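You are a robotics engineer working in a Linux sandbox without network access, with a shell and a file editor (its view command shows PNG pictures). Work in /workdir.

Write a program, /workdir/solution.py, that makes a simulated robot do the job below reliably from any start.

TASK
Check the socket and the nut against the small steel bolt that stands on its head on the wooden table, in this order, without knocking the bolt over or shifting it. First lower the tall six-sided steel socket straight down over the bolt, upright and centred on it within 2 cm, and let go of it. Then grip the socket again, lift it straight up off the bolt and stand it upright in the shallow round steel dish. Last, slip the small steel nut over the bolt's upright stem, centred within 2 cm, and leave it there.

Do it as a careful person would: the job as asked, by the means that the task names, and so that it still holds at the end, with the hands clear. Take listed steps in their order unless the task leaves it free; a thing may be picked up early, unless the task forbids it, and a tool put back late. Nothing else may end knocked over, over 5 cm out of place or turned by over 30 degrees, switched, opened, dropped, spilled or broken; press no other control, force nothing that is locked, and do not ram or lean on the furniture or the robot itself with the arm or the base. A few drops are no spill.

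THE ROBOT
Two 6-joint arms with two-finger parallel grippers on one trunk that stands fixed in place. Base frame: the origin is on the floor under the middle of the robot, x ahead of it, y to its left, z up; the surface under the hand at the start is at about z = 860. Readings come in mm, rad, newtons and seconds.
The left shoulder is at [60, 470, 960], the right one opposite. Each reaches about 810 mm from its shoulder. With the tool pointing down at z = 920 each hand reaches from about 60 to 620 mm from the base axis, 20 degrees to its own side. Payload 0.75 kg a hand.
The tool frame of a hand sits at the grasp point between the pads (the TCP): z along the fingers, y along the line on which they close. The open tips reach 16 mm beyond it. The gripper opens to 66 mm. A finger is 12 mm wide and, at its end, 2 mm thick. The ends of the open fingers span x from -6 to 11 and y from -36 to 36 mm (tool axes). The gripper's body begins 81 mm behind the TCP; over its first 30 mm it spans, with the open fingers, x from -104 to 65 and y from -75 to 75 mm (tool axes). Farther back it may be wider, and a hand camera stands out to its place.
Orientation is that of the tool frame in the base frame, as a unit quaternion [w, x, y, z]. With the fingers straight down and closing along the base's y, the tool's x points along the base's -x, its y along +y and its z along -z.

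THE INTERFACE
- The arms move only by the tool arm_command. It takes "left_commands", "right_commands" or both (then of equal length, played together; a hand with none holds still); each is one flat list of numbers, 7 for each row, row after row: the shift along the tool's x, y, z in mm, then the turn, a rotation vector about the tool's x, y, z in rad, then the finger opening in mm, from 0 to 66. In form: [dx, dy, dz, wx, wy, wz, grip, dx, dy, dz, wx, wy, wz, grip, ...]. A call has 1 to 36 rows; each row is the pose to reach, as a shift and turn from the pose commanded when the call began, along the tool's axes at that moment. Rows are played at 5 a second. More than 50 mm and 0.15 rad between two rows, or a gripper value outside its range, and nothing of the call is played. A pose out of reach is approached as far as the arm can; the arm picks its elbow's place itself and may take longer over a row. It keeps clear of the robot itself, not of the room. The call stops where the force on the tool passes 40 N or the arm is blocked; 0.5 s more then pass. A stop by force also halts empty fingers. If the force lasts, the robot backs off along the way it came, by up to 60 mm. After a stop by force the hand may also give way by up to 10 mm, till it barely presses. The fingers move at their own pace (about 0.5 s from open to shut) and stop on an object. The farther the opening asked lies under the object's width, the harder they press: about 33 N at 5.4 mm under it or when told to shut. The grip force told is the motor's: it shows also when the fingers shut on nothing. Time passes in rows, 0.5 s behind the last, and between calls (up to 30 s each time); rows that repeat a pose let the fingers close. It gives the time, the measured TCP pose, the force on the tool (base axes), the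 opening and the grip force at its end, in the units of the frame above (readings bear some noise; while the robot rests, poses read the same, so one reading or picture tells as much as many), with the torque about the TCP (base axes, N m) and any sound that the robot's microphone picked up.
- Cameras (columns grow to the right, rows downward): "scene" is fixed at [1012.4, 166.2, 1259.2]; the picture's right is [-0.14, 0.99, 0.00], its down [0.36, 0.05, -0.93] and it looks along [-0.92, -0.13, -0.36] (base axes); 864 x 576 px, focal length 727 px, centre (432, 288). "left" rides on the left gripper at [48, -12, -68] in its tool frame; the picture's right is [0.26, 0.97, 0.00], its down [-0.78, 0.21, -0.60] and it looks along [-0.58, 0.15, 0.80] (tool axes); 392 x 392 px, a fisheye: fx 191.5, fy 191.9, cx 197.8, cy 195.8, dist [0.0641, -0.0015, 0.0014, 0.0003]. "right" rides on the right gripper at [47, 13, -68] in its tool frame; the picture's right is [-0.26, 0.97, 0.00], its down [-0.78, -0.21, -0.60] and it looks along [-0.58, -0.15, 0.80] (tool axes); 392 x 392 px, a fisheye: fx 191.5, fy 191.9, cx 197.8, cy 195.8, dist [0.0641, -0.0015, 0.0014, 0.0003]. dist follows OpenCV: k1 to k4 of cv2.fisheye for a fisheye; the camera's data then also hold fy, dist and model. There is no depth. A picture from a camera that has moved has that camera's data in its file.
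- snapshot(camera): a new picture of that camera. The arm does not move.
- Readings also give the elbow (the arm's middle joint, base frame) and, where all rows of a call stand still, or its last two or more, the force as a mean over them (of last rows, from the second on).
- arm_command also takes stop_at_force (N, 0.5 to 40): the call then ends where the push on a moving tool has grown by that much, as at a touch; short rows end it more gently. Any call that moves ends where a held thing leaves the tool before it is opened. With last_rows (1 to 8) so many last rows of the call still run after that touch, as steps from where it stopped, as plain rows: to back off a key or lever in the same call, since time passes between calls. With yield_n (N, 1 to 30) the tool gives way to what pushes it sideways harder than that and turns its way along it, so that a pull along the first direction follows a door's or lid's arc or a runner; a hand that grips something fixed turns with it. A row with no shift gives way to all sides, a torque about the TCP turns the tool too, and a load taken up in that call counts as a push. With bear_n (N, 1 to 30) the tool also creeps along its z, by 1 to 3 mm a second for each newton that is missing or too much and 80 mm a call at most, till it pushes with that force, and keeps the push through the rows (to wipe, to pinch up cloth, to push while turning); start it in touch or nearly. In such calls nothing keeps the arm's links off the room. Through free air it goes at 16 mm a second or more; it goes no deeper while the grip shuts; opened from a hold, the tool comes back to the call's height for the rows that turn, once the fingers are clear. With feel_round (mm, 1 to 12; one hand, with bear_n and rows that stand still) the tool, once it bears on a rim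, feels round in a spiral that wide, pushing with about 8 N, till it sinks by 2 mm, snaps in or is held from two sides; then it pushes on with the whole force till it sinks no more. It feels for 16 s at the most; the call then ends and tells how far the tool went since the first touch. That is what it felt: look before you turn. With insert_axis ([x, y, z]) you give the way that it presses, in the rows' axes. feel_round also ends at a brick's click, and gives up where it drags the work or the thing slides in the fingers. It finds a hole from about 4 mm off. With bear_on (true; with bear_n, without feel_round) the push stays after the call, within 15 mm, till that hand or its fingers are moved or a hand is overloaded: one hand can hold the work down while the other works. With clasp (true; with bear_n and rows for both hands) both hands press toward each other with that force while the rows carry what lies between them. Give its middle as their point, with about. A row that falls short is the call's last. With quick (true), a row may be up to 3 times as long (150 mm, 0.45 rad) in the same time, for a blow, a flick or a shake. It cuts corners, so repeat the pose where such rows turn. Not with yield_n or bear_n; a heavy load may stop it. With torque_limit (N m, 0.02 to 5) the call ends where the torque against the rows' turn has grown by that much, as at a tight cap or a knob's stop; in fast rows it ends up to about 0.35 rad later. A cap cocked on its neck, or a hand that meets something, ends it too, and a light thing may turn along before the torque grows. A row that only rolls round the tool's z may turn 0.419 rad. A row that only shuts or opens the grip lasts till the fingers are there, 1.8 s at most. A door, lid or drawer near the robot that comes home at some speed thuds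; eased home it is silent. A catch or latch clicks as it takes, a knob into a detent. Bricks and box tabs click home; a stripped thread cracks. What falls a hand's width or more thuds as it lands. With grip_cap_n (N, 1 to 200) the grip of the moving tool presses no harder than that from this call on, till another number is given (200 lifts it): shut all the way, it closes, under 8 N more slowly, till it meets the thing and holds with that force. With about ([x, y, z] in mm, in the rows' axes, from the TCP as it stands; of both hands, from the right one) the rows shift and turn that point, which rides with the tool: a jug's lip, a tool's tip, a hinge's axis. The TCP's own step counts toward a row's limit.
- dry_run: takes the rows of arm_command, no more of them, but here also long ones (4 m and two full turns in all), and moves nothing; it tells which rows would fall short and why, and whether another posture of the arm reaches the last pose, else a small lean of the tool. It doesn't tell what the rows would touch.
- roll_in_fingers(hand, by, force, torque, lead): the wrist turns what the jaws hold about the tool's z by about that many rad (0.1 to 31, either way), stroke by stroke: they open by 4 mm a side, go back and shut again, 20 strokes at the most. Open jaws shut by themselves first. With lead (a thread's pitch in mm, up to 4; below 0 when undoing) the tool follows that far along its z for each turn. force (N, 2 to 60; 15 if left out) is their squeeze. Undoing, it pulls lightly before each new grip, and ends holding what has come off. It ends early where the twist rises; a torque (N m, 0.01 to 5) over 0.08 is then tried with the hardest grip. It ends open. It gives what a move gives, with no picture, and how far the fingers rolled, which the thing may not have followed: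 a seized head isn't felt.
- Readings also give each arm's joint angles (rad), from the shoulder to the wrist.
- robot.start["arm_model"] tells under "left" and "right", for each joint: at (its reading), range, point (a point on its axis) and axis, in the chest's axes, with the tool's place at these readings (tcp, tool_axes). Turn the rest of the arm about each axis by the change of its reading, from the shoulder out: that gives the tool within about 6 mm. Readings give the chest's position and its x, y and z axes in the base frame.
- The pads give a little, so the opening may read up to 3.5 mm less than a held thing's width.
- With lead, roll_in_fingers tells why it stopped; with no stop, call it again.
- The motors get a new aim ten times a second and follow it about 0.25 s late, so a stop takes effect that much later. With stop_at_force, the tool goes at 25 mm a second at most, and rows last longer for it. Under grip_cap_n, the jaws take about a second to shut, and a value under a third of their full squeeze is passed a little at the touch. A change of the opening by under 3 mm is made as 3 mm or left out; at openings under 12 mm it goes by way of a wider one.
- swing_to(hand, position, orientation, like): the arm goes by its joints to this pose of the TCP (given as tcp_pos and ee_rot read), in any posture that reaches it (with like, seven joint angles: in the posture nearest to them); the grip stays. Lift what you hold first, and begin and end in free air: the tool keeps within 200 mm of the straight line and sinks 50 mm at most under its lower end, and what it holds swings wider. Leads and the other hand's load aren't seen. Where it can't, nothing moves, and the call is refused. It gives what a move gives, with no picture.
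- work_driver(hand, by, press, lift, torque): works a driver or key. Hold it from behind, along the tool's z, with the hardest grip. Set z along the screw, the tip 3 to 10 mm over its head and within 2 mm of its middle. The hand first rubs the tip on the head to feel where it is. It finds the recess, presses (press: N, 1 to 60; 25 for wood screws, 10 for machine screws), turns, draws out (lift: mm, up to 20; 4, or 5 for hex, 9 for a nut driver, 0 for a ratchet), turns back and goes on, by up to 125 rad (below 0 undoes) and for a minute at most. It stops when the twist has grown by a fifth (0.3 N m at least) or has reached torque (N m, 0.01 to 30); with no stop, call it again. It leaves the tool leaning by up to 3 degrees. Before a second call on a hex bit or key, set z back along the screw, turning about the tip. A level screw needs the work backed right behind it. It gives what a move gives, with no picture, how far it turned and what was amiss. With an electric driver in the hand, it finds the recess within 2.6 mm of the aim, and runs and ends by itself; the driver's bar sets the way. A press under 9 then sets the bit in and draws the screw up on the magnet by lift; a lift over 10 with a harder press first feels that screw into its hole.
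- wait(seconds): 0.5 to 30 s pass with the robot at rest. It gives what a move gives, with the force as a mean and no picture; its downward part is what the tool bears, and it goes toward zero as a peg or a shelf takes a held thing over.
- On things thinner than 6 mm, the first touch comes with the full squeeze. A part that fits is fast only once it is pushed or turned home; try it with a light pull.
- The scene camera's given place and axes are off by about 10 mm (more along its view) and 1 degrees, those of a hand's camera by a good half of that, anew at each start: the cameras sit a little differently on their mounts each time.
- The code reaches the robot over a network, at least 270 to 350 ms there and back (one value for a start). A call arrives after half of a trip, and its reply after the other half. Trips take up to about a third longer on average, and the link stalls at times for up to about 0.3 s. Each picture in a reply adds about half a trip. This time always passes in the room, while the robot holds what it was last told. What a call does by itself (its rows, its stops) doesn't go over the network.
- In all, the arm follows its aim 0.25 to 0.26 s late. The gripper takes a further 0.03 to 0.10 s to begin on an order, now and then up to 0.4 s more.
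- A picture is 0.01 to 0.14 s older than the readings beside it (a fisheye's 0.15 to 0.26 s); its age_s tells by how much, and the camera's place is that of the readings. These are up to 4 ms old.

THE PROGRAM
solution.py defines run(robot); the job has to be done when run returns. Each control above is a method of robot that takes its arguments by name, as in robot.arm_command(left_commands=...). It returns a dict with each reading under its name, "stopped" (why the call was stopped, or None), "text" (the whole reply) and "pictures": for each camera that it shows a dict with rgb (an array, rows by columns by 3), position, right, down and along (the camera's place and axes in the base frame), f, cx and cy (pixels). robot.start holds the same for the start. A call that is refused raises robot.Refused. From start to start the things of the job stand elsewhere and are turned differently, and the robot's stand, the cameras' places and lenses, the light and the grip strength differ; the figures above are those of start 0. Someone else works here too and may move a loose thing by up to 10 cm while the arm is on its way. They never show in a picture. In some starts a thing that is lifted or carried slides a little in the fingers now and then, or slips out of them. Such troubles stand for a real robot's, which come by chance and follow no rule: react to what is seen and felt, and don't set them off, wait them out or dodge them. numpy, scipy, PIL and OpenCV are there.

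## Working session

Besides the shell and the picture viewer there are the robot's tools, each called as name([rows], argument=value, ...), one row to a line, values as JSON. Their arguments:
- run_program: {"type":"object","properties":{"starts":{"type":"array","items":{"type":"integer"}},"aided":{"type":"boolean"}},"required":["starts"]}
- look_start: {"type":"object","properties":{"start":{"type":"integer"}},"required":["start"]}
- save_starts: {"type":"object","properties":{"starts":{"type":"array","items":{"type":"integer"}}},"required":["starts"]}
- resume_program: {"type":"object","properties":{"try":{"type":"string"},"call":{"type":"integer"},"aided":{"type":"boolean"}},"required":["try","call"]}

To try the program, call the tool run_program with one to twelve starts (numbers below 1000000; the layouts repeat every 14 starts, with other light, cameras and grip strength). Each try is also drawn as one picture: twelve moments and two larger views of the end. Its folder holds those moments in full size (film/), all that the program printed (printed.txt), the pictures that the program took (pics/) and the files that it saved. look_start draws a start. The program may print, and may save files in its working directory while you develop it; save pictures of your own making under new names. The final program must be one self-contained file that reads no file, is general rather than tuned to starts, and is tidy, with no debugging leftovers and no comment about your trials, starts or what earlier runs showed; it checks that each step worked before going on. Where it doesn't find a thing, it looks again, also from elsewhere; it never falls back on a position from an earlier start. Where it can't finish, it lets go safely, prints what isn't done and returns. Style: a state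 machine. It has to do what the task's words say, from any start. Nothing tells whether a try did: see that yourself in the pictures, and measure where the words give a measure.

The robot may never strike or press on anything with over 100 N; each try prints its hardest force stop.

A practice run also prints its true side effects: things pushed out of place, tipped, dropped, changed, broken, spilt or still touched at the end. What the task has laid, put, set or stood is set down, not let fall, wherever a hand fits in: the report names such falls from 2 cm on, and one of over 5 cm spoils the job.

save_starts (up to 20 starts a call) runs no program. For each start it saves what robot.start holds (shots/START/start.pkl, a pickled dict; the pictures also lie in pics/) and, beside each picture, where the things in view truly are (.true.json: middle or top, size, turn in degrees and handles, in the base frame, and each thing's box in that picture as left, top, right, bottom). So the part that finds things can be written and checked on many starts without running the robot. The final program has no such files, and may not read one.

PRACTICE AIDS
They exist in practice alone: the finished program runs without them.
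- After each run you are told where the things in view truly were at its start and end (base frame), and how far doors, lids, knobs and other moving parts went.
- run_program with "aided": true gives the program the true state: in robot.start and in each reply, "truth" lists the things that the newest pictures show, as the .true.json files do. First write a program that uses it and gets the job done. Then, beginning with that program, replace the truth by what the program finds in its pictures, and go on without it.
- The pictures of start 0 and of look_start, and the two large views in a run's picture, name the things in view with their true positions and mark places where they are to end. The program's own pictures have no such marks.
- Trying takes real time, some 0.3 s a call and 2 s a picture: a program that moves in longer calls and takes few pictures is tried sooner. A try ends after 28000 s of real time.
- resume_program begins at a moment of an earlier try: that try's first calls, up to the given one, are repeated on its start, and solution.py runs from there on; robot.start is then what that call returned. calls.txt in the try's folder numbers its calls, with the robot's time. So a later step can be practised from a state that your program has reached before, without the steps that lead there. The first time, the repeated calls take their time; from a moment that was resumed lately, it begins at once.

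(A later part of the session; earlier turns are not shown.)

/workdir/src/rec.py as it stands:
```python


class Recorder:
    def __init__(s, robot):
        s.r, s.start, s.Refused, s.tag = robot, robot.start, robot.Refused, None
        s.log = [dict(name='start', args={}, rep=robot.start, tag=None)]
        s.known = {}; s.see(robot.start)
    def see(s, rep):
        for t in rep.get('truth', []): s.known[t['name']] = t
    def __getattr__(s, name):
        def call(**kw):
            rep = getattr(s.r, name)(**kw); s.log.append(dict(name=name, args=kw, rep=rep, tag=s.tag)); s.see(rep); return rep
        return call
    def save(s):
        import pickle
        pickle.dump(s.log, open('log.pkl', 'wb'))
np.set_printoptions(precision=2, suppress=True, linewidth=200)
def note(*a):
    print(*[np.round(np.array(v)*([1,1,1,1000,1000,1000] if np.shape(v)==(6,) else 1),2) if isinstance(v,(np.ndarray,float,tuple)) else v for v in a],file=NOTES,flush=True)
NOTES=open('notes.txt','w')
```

```bash
cd /workdir && python3 rep.py 015 | cut -c1-900; sed 's/  */ /g' runs/015_start1/notes.txt | awk '/== take slip/{f=1} f' | grep -v "^move\|^lower\|^rise\|^settle" | cut -c1-180 | head -36
```

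```text
015_start1 bolt [ 1. -1.  0.] plans ['socket [0.22 5.62 0.2 ] 0.28', 'socket [0.25 5.35 0.25] 0.0', 'nut [0.25 4.71 0.2 ] -0.47']
    nut drops [-0.38 0.02 -0.74] [-0.29 -0.19 -0.63] [ 0.17 -0.43 -0.93] [ 0.28 -0.55 -0.98] [ 0.4 0.3 -0.99] [ 0.5 0.11 -1.02] [ 0.32 0.51 -0.88] [ 0.49 0.43 -0.88] [ 0.69 0.13 -1.03] [ 0.85 -0.12 -0.98] [-0.34 -0.19 -0.84] [-0.25 -0.27 -0.83] [-0.01 0.11 -1.24] [ 0.1 -0.01 -1.29] [-0.39 -0.35 -0.86] [-0.31 -0.43 -0.86] [ 0.1 0.71 -0.81] [ 0.19 0.51 -0.8 ] [ 0.38 0.57 -1.18] [ 0.47 0.49 -1.18] [ 0.04 0.35 -1.23] [ 0.18 0.1 -1.27] [ 0.24 -0.75 -1.05] [ 0.34 -0.95 -1.1 ]
    TROUBLE set_down the nut met the bolt [347.1 79.71 919.07]
    TROUBLE set_down the nut met the bolt [346.62 82.59 917.74]
    TROUBLE set_down the nut met the bolt [346.18 81.32 917.73]
    TROUBLE set_down the nut met the bolt [345.42 81.65 917.35]
    TROUBLE set_down the nut met the bolt [347.54 80.5 918.14]
    TROUBLE set_down the nut met the bolt [347.62 78.87 918.97]
015_start2 bolt [0. 0. 0.] plans ['socket [0.21 4.93 0.2 ] -0.17', 'socket [0.4 1.1 0.4] 0.07', 'nut [0.29 0.06 0.2 ] -0.69']
    nut drops [-0.16 0.31 -1.42] [-0.07 0.49 -1.41]
    held nut [ 0.34 -0.27 5.17 16.41 -16.7 13.73] 0.95
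015_start3 bolt [0. 2. 0.] plans ['socket [1.03 3.63 0.5 ] -1.63', 'socket [0.8 5.36 0.8 ] 0.02', 'nut [0.76 2.57 0.25] 1.6']
    nut drops [ 0.31 -0.46 0.08] [ 0.37 -0.37 0.09] [-0.34 0.18 -0.46] [-0.18 0.33 -0.46] [ 0.34 0.94 -1.09] [ 0.43 1.1 -1.06] [-0.04 0.16 -1.29] [ 0.12 0.22 -1.29] [-0.22 0.65 -1.24] [-0.13 0.99 -1.24] [ 0.34 0.15 -1.07] [ 0.44 0.46 -1.55]
    held nut [ -0.37 -0.01 4.81 -16.17 36.16 -2.49] 0.59
    look [551.32 111.64 966.92] False
    TROUBLE set_down the nut met the bolt [419.72 -13.95 919.79]
    TROUBLE set_down the nut met the bolt [418.89 -14.22 922.38]
015_start4 bolt [2. 0. 0.] plans ['socket [0.64 5.86 0.6 ] 0.47', 'socket [0.6 5.32 0.6 ] 0.01', 'nut [0.22 1.18 0.2 ] 0.31']
    nut drops [-0.29 0.22 0.16] [-0.45 0.26 -0.32] [-0.07 -0.01 -0.42] [-0.29 0.33 -0.69] [ 0.23 0.17 -0.8 ] [ 0.33 0.26 -0.82] [-0.33 0.79 -0.89] [-0.2 0.99 -0.86] [ 0.74 1.17 -1.12] [ 1.1 1.57 -1.11] [ 0.06 -0.37 -0.75] [ 0.14 -0.38 -0.76] [ 0.18 0.73 -0.88] [ 0.18 0.73 -0.88] [-0.07 0.33 -0.99] [ 0.01 0.73 -1.02] [-0.15 -0.32 -0.84] [ 0.07 -0.22 -0.85] [ 1.33 0.5 -0.72] [ 2.29 1.25 -0.61] [ 0.38 0.78 -0.93] [ 0.46 0.9 -0.91] [ 0.11 -0.17 -1.21] [ 0.3 -0.12 -1.23]
    held socket [ -0.85 -0.55 -2.85 -1.49 30.09 -37.76] 0.71
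    held socket [ 8.9 0.46 14.28 8.04 40.88 37.96] 0.81
    held nut [ 0.34 -0.06 2.22 -2.85 14.29 20.17] 0.75
    TROUBLE set_down the nut met the bolt [410.73 -54.71 916.46]
    TROUBLE set_down the nut met the bolt [410.67 -51.74 918.7 ]
    TROUBLE set_down the nut met the bolt [412.97 -54.04 919.01]
    TROUBLE set_down the nut met the bolt [410.31 -51.97 922.16]
    TROUBLE set_down the nut met the bolt [413.14 -52.6 920.57]
    TROUBLE set_down the nut met the bolt [413.26 -52.36 923.23]
015_start5 bolt [0. 0. 0.] plans ['socket [0.42 5.16 0.4 ] -0.34']
    nut drops
    44:bring STOP stopped in row 12 (left hand): the held thing left the tool;
    TROUBLE bring the left arm stopped in row 12 (left hand): the held thing left the tool; the commanded pose is now the measured one [416.63 96.15 959.7
== take slip the nut over the bolt [('deep', [474.0, 80.0, 896.0], 0), ('bolt', [343.0, 87.0, 876.0], 0), ('part', [474.0, 79.0, 873.0], 0), ('nut', [300.0, -4.0, 865.0], 0)]
confirm nut 2 [302.06 -8.41 860. ] [ 2.06 -4.41 0. ] 0.91
plan nut [0.25 4.71 0.2 ] -0.47
confirm nut 1 [301.87 -8.3 860. ] [-0.19 0.12 0. ] 0.68
confirm nut 2 [302.2 -8.2 860. ] [0.33 0.09 0. ] 0.84
confirm nut 3 [302.2 -8.17 860. ] [-0. 0.03 0. ] 0.78
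at grasp [-0.37 0.69 0.73] [ 0.69 -0.51 -0.64]
gripped 17.7 [ 0.11 -0. -0.95 0. -13.77 0. ]
held nut [ 0.14 0.16 0.39 -0.67 0.89 -1.31] 0.63
held nut [ 0.04 0.1 -0.03 -0.61 1.07 -8.26] 0.74
== bring slip the nut over the bolt [('deep', [474.0, 80.0, 896.0], 0), ('bolt', [343.0, 87.0, 876.0], 0), ('part', [474.0, 79.0, 873.0], 0), ('nut', [302.0, -4.0, 871.0], 0)]
held nut [-0.08 0.02 0.26 -0.66 1.91 -0.19] 0.76
held nut [-0.1 -0.02 0.27 0.16 0.56 5.42] 0.81
confirm bolt 2 [345.79 82.34 860. ] [ 2.79 -4.66 0. ] 0.78
held nut [-0.09 0.04 0.13 1.51 -0.73 1.97] 0.68
confirm bolt 3 [345.68 82.44 860. ] [-0.11 0.1 0. ] 0.79
== set_down slip the nut over the bolt [('deep', [474.0, 80.0, 896.0], 0), ('bolt', [343.0, 87.0, 876.0], 0), ('part', [474.0, 79.0, 873.0], 0), ('nut', [342.0, 87.0, 907.0], 1)]
held nut [-0.05 0. 0.08 1.42 -0.49 -4.43] 0.7
confirm bolt 3 [345.67 82.43 860. ] [-0.01 -0.01 0. ] 0.79
drop [-0.38 0.02 -0.74]
drop [-0.29 -0.19 -0.63]
held nut [-0.22 -0.16 0.26 0.15 -3.05 5.17] 0.63
drop [ 0.17 -0.43 -0.93]
drop [ 0.28 -0.55 -0.98]
held nut [ 0. 0.05 -0.04 0.05 -2.19 2.15] 0.53
TROUBLE set_down the nut met the bolt [347.1 79.71 919.07]
== recover slip the nut over the bolt [('deep', [474.0, 80.0, 896.0], 0), ('bolt', [343.0, 87.0, 876.0], 0), ('part', [474.0, 79.0, 873.0], 0), ('nut', [344.0, 86.0, 905.0], 1)]
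== bring slip the nut over the bolt [('deep', [474.0, 80.0, 896.0], 0), ('bolt', [343.0, 87.0, 876.0], 0), ('part', [474.0, 79.0, 873.0], 0), ('nut', [344.0, 86.0, 905.0], 1)]
held nut [-0.02 -0.01 0.02 1.33 -1.74 -5.59] 0.58
held nut [0.02 0.02 0.01 0.6 1.05 1.36] 0.68
confirm bolt 2 [345.75 82.11 860. ] [ 2.75 -4.89 0. ] 0.81
held nut [ 0.08 -0.06 -0.11 0.52 0.95 4.97] 0.63
confirm bolt 3 [345.73 82.2 860. ] [-0.02 0.09 0. ] 0.81
== set_down slip the nut over the bolt [('deep', [474.0, 80.0, 896.0], 0), ('bolt', [343.0, 87.0, 876.0], 0), ('part', [474.0, 79.0, 873.0], 0), ('nut', [344.0, 85.0, 905.0], 0)]
held nut [-0.14 -0.03 0.13 0.87 -0.37 2.35] 0.53
confirm bolt 3 [345.68 82.29 860. ] [-0.06 0.08 0. ] 0.81
```

```bash
cd /workdir && wc -l src/*.py && cat build.sh
```

```text
  164 src/a_geom.py
   82 src/a_gfit.py
  319 src/b_survey.py
  158 src/c_things.py
  104 src/d_arm.py
  250 src/e_hand.py
  124 src/f_job.py
   20 src/rec.py
 1221 total
cat src/a_geom.py src/a_gfit.py src/b_survey.py src/c_*.py src/d_arm.py src/rec.py src/e_hand.py src/f_job.py > solution.py
```

```bash
cd /workdir && cat src/a_geom.py src/a_gfit.py
```

```text
import cv2
import numpy as np
from scipy.spatial.transform import Rotation

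TABLE_Z = 860.0
UP = np.array([0.0, 0.0, 1.0])
JOINTS = [0, 1, 3, 4, 5, 6]          # the six real ones among the seven joint readings


# ---------------------------------------------------------------- geometry

def turn(vector):
    return Rotation.from_rotvec(vector).as_matrix()


def turn_vector(matrix):
    return Rotation.from_matrix(matrix).as_rotvec()


def unit(v):
    return v / np.linalg.norm(v, axis=-1, keepdims=True)


def wrap(angle, period=2 * np.pi):
    return (angle + period / 2) % period - period / 2


class Pose:
    """A frame: its origin p and the matrix R whose columns are its axes."""

    def __init__(self, p, R):
        self.p, self.R = np.array(p, float), np.array(R, float)

    @staticmethod
    def from_axes(p, axes):
        return Pose(p, Rotation.from_matrix(np.array(axes, float).T).as_matrix())

    def __mul__(self, other):
        return Pose(self.p + self.R @ other.p, self.R @ other.R)

    def __sub__(self, other):
        """Shift and turn, along the outer axes, that take `other` to this pose."""
        return np.r_[self.p - other.p, turn_vector(self.R @ other.R.T)]

    def __add__(self, step):
        step = np.asarray(step, float)
        return Pose(self.p + step[:3], turn(step[3:]) @ self.R if len(step) > 3 else self.R)

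    def inverse(self):
        return Pose(-self.R.T @ self.p, self.R.T)

    def outer(self, points):
        return points @ self.R.T + self.p

    def inner(self, points):
        return (points - self.p) @ self.R


def pointing(azimuth, lean):
    """The tool's axes with the fingers down, leaning by `lean` toward the azimuth, and closing across it."""
    return turn(UP * azimuth) @ turn([0.0, np.pi - lean, 0.0])


def standing(foot, yaw):
    return Pose(foot, turn(UP * yaw))


def heading(vector):
    return np.arctan2(vector[1], vector[0])


def across(a, b):
    """The level distance between two places."""
    return np.linalg.norm((a - b)[..., :2], axis=-1)


class Kinematics:
    """The chain of one arm, as the robot describes it."""

    def __init__(self, start, hand):
        model = start["arm_model"][hand]
        chest = Pose.from_axes(np.round(start["chest position"]), start["chest axes"])
        self.at = np.array(model["at"])[JOINTS]
        self.limits = np.array(model["range"])[JOINTS]
        self.points = chest.outer(np.array(model["point"])[JOINTS])
        self.axes = unit(np.array(model["axis"])[JOINTS] @ chest.R.T)
        self.tool = chest * Pose.from_axes(model["tcp"], model["tool_axes"])
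        self.shoulder = self.points[1]

    def chain(self, q):
        """The tool's pose and the joints' axes and points at the angles q."""
        link, axes, points = Pose(np.zeros(3), np.eye(3)), [], []
        for axis, point, R in zip(self.axes, self.points, turn(self.axes * (q - self.at)[:, None])):
            axes.append(link.R @ axis)
            points.append(link.outer(point))
            link = link * Pose(point - R @ point, R)
        return link * self.tool, np.array(axes), np.array(points)

    def pose(self, q):
        return self.chain(q)[0]

    def jacobian(self, q, point=np.zeros(3)):
        """How a point of the tool shifts and turns with each joint."""
        tool, axes, points = self.chain(q)
        return np.vstack([np.cross(axes, tool.outer(point) - points).T, axes.T])

    def solve(self, goal, q, forward=None):
        """Joint angles near q that bring the tool to the goal; None where it is out of reach."""
        forward, q = forward or self.pose, np.array(q, float)
        for _ in range(60):
            miss = goal - forward(q)
            if np.abs(miss[:3]).max() < 0.01 and np.abs(miss[3:]).max() < 2e-5:
                return q
            step = np.linalg.lstsq(self.jacobian(q), miss, rcond=None)[0]
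            q = np.clip(q + step * min(1.0, 0.3 / np.abs(step).max()), *self.limits.T)
        return None

    def fuse(self, tool, q, turn_noise):
        """The joint angles that agree best with their coarse readings q and the read tool pose."""
        weight = np.r_[[10.0] * 3, [1 / turn_noise] * 3]
        A = np.vstack([self.jacobian(q) * weight[:, None], np.eye(6) / 0.0008])
        return q + np.linalg.lstsq(A, np.r_[(tool - self.pose(q)) * weight, np.zeros(6)], rcond=None)[0]


class Lens:
    """The fisheye of a hand camera."""

    def __init__(self, picture):
        self.f = np.array([picture["f"], picture["fy"]])
        self.centre = np.array([picture["cx"], picture["cy"]]) - 0.5
        self.k = np.array(picture["dist"])
        rows, columns = np.shape(picture["rgb"])[:2]
        self.pixels = np.dstack(np.meshgrid(np.arange(columns), np.arange(rows))).astype(float)
        self.all_rays = self.rays(self.pixels).astype(np.float32)

    def stretch(self, angle):
        a = angle * angle
        return 1 + a * (self.k[0] + a * (self.k[1] + a * (self.k[2] + a * self.k[3])))

    def project(self, points):
        r = np.hypot(points[..., 0], points[..., 1]) + 1e-9
        angle = np.arctan2(r, points[..., 2])
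        return points[..., :2] * (angle * self.stretch(angle) / r)[..., None] * self.f + self.centre

    def rays(self, pixels):
        m = (pixels - self.centre) / self.f
        r = np.linalg.norm(m, axis=-1, keepdims=True) + 1e-9
        angle = r
        for _ in range(10):
            angle = r / self.stretch(angle)
        return np.concatenate([m * np.sin(angle) / r, np.cos(angle)], -1)


def blur(image, sigma):
    return cv2.GaussianBlur(image, (0, 0), sigma)


def sample(image, pixels, how=cv2.INTER_LINEAR):
    """The image at these places (an array of rows by columns by 2)."""
    return cv2.remap(image, pixels.astype(np.float32), None, how)


def picture_pose(picture):
    return Pose.from_axes(picture["position"], [picture["right"], picture["down"], picture["along"]])


# ---------------------------------------------------------------- fitting outlines to pictures

def pieces(corners, count, margin=0.12):
    """Cuts the line through the corners into `count` short pieces a side: an array of pairs of ends."""
    corners = np.asarray(corners, float)
    cuts = np.linspace(margin, 1 - margin, count + 1)[:, None]
    points = corners[..., :-1, None, :] * (1 - cuts) + corners[..., 1:, None, :] * cuts
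    return np.stack([points[..., :-1, :], points[..., 1:, :]], -2).reshape(*corners.shape[:-2], -1, 2, corners.shape[-1])


def normals(ends):
    """Across each piece, toward its left as one follows it in the picture."""
    along = unit(ends[..., 1, :] - ends[..., 0, :] + 1e-9)
    return np.stack([along[..., 1], -along[..., 0]], -1)


def slopes(image, ends, offsets):
    """How steeply each colour rises across each piece, at these offsets from it in pixels."""
    share = np.linspace(0.07, 0.93, 7)[:, None]
    line = ends[:, None, 0] * (1 - share) + ends[:, None, 1] * share
    across = np.concatenate([offsets - 0.5, offsets + 0.5])
    where = line[:, None] + normals(ends)[:, None, None] * across[:, None, None]
    values = sample(image, where.reshape(len(ends), -1, 2), cv2.INTER_CUBIC)
    values = values.reshape(len(ends), 2, len(offsets), len(share), -1).mean(3)
    return values[:, 1] - values[:, 0]


def find_edges(image, ends, rising, reach):
    """The offset and the steepness of the nearest strong edge at each piece.
    Where `rising` is set, only edges that grow brighter along the normal count."""
    offsets = np.arange(-reach - 0.5, reach + 0.51, 0.25)
    slope = slopes(image, ends, offsets)
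    steep = np.where(np.reshape(rising, (-1, 1)), np.maximum(slope.mean(2), 0), np.sqrt((slope ** 2).mean(2)))
    before, here, after = steep[:, :-4], steep[:, 2:-2], steep[:, 4:]
    peaks = (here >= steep[:, 1:-3]) & (here > steep[:, 3:-1]) & (2 * here > before + after)
    best = (peaks * here * np.exp(-0.5 * (offsets[2:-2] / reach) ** 2)).argmax(1)
    before, here, after, found = [a[np.arange(len(ends)), best] for a in (before, here, after, peaks)]
    fine = 0.25 * (after - before) / np.maximum(2 * here - before - after, 1e-6)
    return offsets[2:-2][best] + np.clip(fine, -0.25, 0.25), here * found


def fit_outline(outline, guess, spread, reaches):
    """Adjusts the parameters of outline(x) until it lies on edges in the pictures.
    outline gives a list of (image, ends of pieces in pixels, rising, which pieces are in sight).
    Returns the parameters, their standard errors and the share of pieces that met an edge."""
    x, spread = np.array(guess, float), np.array(spread, float)

    def middles(values):
        return np.concatenate([ends.mean(1) for _, ends, _, _ in outline(values)])
    for reach in reaches:
        parts = outline(x)
        offset, steep = np.concatenate([find_edges(*part[:3], reach) for part in parts], 1)
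        ends, in_sight = [np.concatenate([part[i] for part in parts]) for i in (1, 3)]
        length = np.linalg.norm(ends[:, 1] - ends[:, 0], axis=1)
        noise = np.hypot(0.15, 2.5 / (steep * np.sqrt(length) + 1e-3))
        weight = in_sight / noise
        J = np.column_stack([((middles(x + step) - ends.mean(1)) * normals(ends)).sum(1) * 100
                             for step in np.diag(spread / 100)])
        prior, step, trust = (guess - x) / spread, np.zeros(len(x)), weight / np.hypot(1, offset / reach)
        for _ in range(8):
            A = J * trust[:, None]
            H = A.T @ A + np.eye(len(x))
            step = np.linalg.solve(H, A.T @ (offset * trust) + prior)
            misfit = offset - J @ step
            trust = weight / np.hypot(1, misfit / np.maximum(1.5 * noise, reach / 6))
        x += step * spread
    met = in_sight & (abs(misfit) < 0.7) & (steep > 1.5)
    return x, np.sqrt(np.diag(np.linalg.inv(H))) * spread, met.sum() / max(in_sight.sum(), 1)


def edge_score(image, ends, rising):
    """How well each of many outlines (outlines by pieces by 2 by 2, in pixels) lies on edges, piece by piece."""
    middle, across = ends.mean(2), normals(ends)
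    slope = np.concatenate([sample(image, m + a * 0.7) - sample(image, m - a * 0.7)
                            for m, a in zip(*[np.array_split(v, len(ends) // 30000 + 1) for v in (middle, across)])]) / 1.4
    return np.where(rising, slope.mean(2), np.sqrt((slope ** 2).mean(2)))


def lattice(*axes):
    return np.stack(np.meshgrid(*axes, indexing="ij"), -1).reshape(-1, len(axes))
```

```bash
cd /workdir && cat src/c_things.py src/d_arm.py src/rec.py
```

```text
# ---------------------------------------------------------------- the things of the job

PAD = np.array([4.3, 0.0, 11.0])          # the point between the pads that is put on a thing's axis
TOE = np.array([9.9, 0.0, 16.0])          # the lowest corner of a leaning fingertip


def ring(radius, z, count):
    angles = np.arange(count + 1) * 2 * np.pi / count
    return np.column_stack([radius * np.cos(angles), radius * np.sin(angles), np.full(count + 1, z)])


def hexagon(across_flats, z):
    return ring(across_flats / np.sqrt(3), z, 6)[:, [1, 0, 2]][::-1]


def circle(radius, z, count):
    return pieces(ring(radius / np.cos(np.pi / count) ** (2 / 3), z, count), 1, 0.0)


def facing(ends, eye):
    """How far the upright side under each piece is turned toward the eye."""
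    middle = ends.mean(1)
    return (unit(middle * [1, 1, 0]) * unit(eye - middle)).sum(1)


class Shape:
    """A thing in its own frame: the origin is the middle of its foot and z points up.
    edges(eye) gives the pieces of its outline, which of them border on a dark hole and which are in sight."""

    turns = np.radians(np.arange(0.0, 60.0, 5.0))

    def __init__(self, name, width, height):
        self.name, self.width, self.height = name, width, height

    def body(self):
        return np.vstack([ring(self.width * 0.6, z, 12) for z in (0.0, self.height)])


class Prism(Shape):
    """A six-sided piece of steel with a dark hole in its top."""

    def __init__(self, name, width, height, grip_height):
        super().__init__(name, width, height)
        self.hole, self.grip_height = 0.45 * width, grip_height
        self.margin = 8 + height / 6          # room kept under it when carried, in case it slides

    def grasp(self, lean):
        """Its pose in the tool's axes when it is gripped across two flats at this lean."""
        R = pointing(0.0, lean)
        return Pose(np.r_[-(R @ PAD)[:2], self.grip_height - (R @ TOE)[2]], R).inverse()

    def edges(self, eye):
        hole = pieces(hexagon(self.hole, self.height)[::-1], 1, 0.15)
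        top, foot = pieces(hexagon(self.width, self.height), 2), pieces(hexagon(self.width, 0.0), 2)
        corners = np.stack([hexagon(self.width, z)[:6] for z in (0.0, self.height)], 1)
        upright = pieces(corners, int(self.height / 20) + 1, 0.2).reshape(-1, 2, 3)
        from_above = unit(eye - UP * self.height)[2] > 0.2
        in_sight = np.r_[[from_above] * 6, from_above | (facing(top, eye) > 0), facing(foot, eye) > 0.25,
                         facing(upright, eye) > 0.05]
        ends = np.concatenate([hole, top, foot, upright])
        return ends, np.arange(len(ends)) < 6, in_sight


class Bolt(Shape):
    """Stands on its head. Its flat tip and the head's facets make true edges; the shiny stem does not."""

    head, stem = 6.3, 7.8

    def edges(self, eye):
        corners = np.stack([hexagon(self.width, z) for z in (self.head, 0.0)])
        head = np.concatenate([*pieces(corners, 1, 0.15), *pieces(corners[:, :6].swapaxes(0, 1), 1, 0.15)])
        middle = head.mean(1)
        ray = eye - middle
        nearest = -(middle * ray)[:, :2].sum(1) / (ray[:, :2] ** 2).sum(1)
        nearest = np.clip(nearest, 0, (self.height - middle[:, 2]) / ray[:, 2])
        past_stem = np.linalg.norm((middle + ray * nearest[:, None])[:, :2], axis=1) > self.stem / 2 + 1
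        turned = facing(head, eye) > np.repeat([-1.0, 0.25, 0.1], 6)
        ends = np.concatenate([circle(self.stem / 2, self.height, 10), head])
        return ends, np.zeros(len(ends), bool), np.r_[[True] * 10, past_stem & turned]


class Dish(Shape):
    turns = [0.0]
    floor = 4.0

    def edges(self, eye):
        ends = circle(self.width / 2, self.height, 36)
        return ends, np.zeros(36, bool), np.ones(36, bool)

    def body(self):
        return np.vstack([ring(self.width / 2 + 2, z, 12) for z in (0.0, self.height)])


SOCKET = Prism("socket", 27.0, 64.0, 32.0)
NUT = Prism("nut", 19.0, 10.0, 1.8)
BOLT = Bolt("bolt", 13.2, 31.2)
DISH = Dish("dish", 109.0, 26.0)


def outline_in(view, shape, pose):
    ends, rising, in_sight = shape.edges(pose.inner(view.pose.p))
    ends = view.project(pose.outer(ends))
    return view.image, ends, rising, in_sight & view.shows(ends).all(1)


def best_place(shape, views, near, radius, step):
    """The place and turn, on a grid about `near`, at which the shape's outline meets the most edges."""
    shifts = lattice(*[np.arange(-radius, radius + 0.01, step)] * 2, [0.0])
    turns = shape.turns[::3] if step > 0.5 else shape.turns
    score = np.zeros((len(turns), len(shifts)))
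    for view in views:
        for row, yaw in enumerate(turns):
            pose = standing(near, yaw)
            ends, rising, in_sight = shape.edges(pose.inner(view.pose.p))
            ends = pose.outer(ends[in_sight])
            middle = view.project(ends.mean(1) + shifts[:, None])
            half = np.diff(view.project(ends), axis=1) / 2 * [[-1], [1]]
            strength = edge_score(view.image, middle[:, :, None] + half, rising[in_sight])
            seen = sample(view.free, middle, cv2.INTER_NEAREST)
            score[row] += (np.where(seen, np.sqrt(np.clip(strength, 0, 16)), 1.0) - 1.0).sum(1)
    row, column = np.unravel_index(score.argmax(), score.shape)
    return near + shifts[column], turns[row]


def measure(shape, views, near, radius):
    """The pose of the shape standing within `radius` of `near`, and the share of its outline that is seen."""
    if radius > 2:
        near, _ = best_place(shape, views, near, radius, max(0.75, shape.width / 50))
    near, yaw = best_place(shape, views, near, 1.5, 0.25)

    def outline(x):
        return [outline_in(view, shape, standing([x[0], x[1], near[2]], x[2])) for view in views]
    x, _, met = fit_outline(outline, [near[0], near[1], yaw], [1.0, 1.0, 0.05], (1.5, 1.0, 1.0))
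    return standing([x[0], x[1], near[2]], x[2]), met


def measure_held(shape, view, tool, held):
    """The pose of a thing between the fingers, in the tool's axes, and the share of its outline that is seen."""
    def shifted(x):
        return (Pose(PAD, np.eye(3)) + x) * (held + -PAD)

    def outline(x):
        pose = shifted(x)
        ends, _, in_sight = shape.edges((tool * pose).inner(view.pose.p))
        ends = pose.outer(ends)
        between_pads = abs(ends[..., 1].mean(1)) < shape.width / 2 - 0.5
        return [(view.image, view.project(tool.outer(ends)), False, in_sight & between_pads)]
    down = -tool.R[2]
    slides = np.arange(-0.1, 0.7, 0.005) * shape.height
    in_sight = outline(np.zeros(3))[0][3]
    ends = np.array([outline(down * slide)[0][1][in_sight] for slide in slides])
    score = np.sqrt(np.clip(edge_score(view.image, ends, False), 0, 16)).sum(1)
    slide = slides[score.argmax()] if score.max() > 1.1 * score[abs(slides) < 0.5].max() else 0.0
    spread = np.array([0.4, 0.4, 0.3, 0.005, 0.005, 0.015]) * (3 if slide else 1)
    x, _, met = fit_outline(outline, np.r_[down * slide, 0, 0, 0], spread, (2.0, 1.5, 1.0))
    return shifted(x), met


# ---------------------------------------------------------------- moving one arm

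class Trouble(Exception):
    """A step did not work."""


class Slipped(Trouble):
    """The held thing has left the fingers."""


class Arm:
    """Moves one hand to true poses over the table.

    Friction makes each joint rest up to `play` short of its aim, about a mean `lag`.
    Both are tracked from the readings and put onto the aims beforehand."""

    PLAY = np.array([2.3, 19.0, 7.0, 1.5, 1.8, 2.3]) / 1000
    LAG = np.array([0.0, -11.0, 2.0, 0.0, -3.0, 0.0]) / 1000
    NOISE = np.array([2.5, 4.0, 5.0, 3.0, 4.0, 3.0]) / 1000          # of the motors' aims, anew at each move

    def __init__(self, robot, hand):
        self.robot, self.hand = robot, hand
        self.kin = Kinematics(robot.start, hand)
        self.survey = Survey(self.kin, robot.start["pictures"][hand])
        self.read(robot.start)
        self.aim, self.grip = self.q.copy(), 66.0
        self.friction = np.column_stack([self.LAG, self.PLAY])
        self.doubt = np.array([np.diag([0.003, play / 4]) ** 2 for play in self.PLAY])

    def read(self, reply):
        w, x, y, z = reply[self.hand + "_ee_rot"]
        tool = Pose(reply[self.hand + "_tcp_pos"], Rotation.from_quat([x, y, z, w]).as_matrix())
        self.q = self.kin.fuse(tool, np.array(reply[self.hand + "_joint angles"])[JOINTS], 0.0008)
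        self.gap = reply[self.hand + "_finger_gap"]

    def tool(self):
        return self.survey.tool(self.q)

    def angles_for(self, goal, near=None):
        return self.kin.solve(goal, self.q if near is None else near, self.survey.tool)

    def send(self, aims, **options):
        """Plays rows that take the motors' aims through these joint angles."""
        start = self.kin.pose(self.aim).inverse()
        rows = []
        for aim in aims:
            step = start * self.kin.pose(aim)
            rows += [*step.p, *turn_vector(step.R), self.grip]
        reply = self.robot.arm_command(**{self.hand + "_commands": [float(v) for v in rows]}, **options)
        self.read(reply)
        self.aim = aims[-1]
        if reply["stopped"]:
            self.aim = self.q + self.friction[:, 0]
            kind = Slipped if "left the tool" in reply["stopped"] else Trouble
            raise kind(f"the {self.hand} arm {reply['stopped']}")

    def follow(self, path, rest=True):
        """Takes the joints along the path, and learns their friction from where they end."""
        lag, play = self.friction.T
        before, aims = self.q, []
        for last, q in zip([before] + path, path):
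            side = np.clip((q - last) / (0.08 * play), -1, 1)
            aims.append(q + lag + side * play)
        push = aims[-1]
        self.send(aims + [push] * 2 + [path[-1] + lag] * rest)
        moved = self.q - before
        self.doubt[:, 0, 0] += 0.0004 ** 2 + (0.005 * np.linalg.norm(moved)) ** 2
        for j in np.flatnonzero(abs(side) == 1):
            row = np.array([1.0, side[j]])
            surprise = push[j] - self.q[j] - row @ self.friction[j]
            if surprise * side[j] > 0 or abs(moved[j]) > 0.15 * play[j]:
                gain = self.doubt[j] @ row / (row @ self.doubt[j] @ row + self.NOISE[j] ** 2)
                self.friction[j] += gain * surprise
                self.doubt[j] -= np.outer(gain, row @ self.doubt[j])
        self.friction[:, 1] = np.clip(self.friction[:, 1], self.PLAY / 3, self.PLAY * 2)

    def travel(self, goal, pace=30.0):
        """Goes to the goal in a straight line, `pace` mm a row, easing in and out."""
        start = self.tool()
        way = goal - start
        count = int(1.5 * max(np.linalg.norm(way[:3]) / pace, np.linalg.norm(way[3:]) / 0.1)) + 1
        path, q = [], self.q
        for share in np.arange(1, count + 1) / count:
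            q = self.angles_for(start + way * share * share * (3 - 2 * share), q)
            if q is None:
                raise Trouble(f"the {self.hand} hand cannot reach {goal.p.round()}")
            path.append(q)
        for first in range(0, count, 32):
            self.follow(path[first:first + 32])

    def nudge(self, step):
        """Turns some joints a little, while friction holds the others."""
        self.follow([self.q + step], rest=False)

    def set_fingers(self, *openings):
        """Takes the fingers through these openings with the arm at rest."""
        self.grip = openings[-1]
        rows = [float(v) for opening in openings for v in (0, 0, 0, 0, 0, 0, opening)]
        self.read(self.robot.arm_command(**{self.hand + "_commands": rows}))

    def snapshot(self):
        return self.robot.snapshot(camera=self.hand)["pictures"][self.hand]


class Recorder:
    def __init__(s, robot):
        s.r, s.start, s.Refused, s.tag = robot, robot.start, robot.Refused, None
        s.log = [dict(name='start', args={}, rep=robot.start, tag=None)]
        s.known = {}; s.see(robot.start)
    def see(s, rep):
        for t in rep.get('truth', []): s.known[t['name']] = t
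    def __getattr__(s, name):
        def call(**kw):
            rep = getattr(s.r, name)(**kw); s.log.append(dict(name=name, args=kw, rep=rep, tag=s.tag)); s.see(rep); return rep
        return call
    def save(s):
        import pickle
        pickle.dump(s.log, open('log.pkl', 'wb'))
np.set_printoptions(precision=2, suppress=True, linewidth=200)
def note(*a):
    print(*[np.round(np.array(v)*([1,1,1,1000,1000,1000] if np.shape(v)==(6,) else 1),2) if isinstance(v,(np.ndarray,float,tuple)) else v for v in a],file=NOTES,flush=True)
NOTES=open('notes.txt','w')
```

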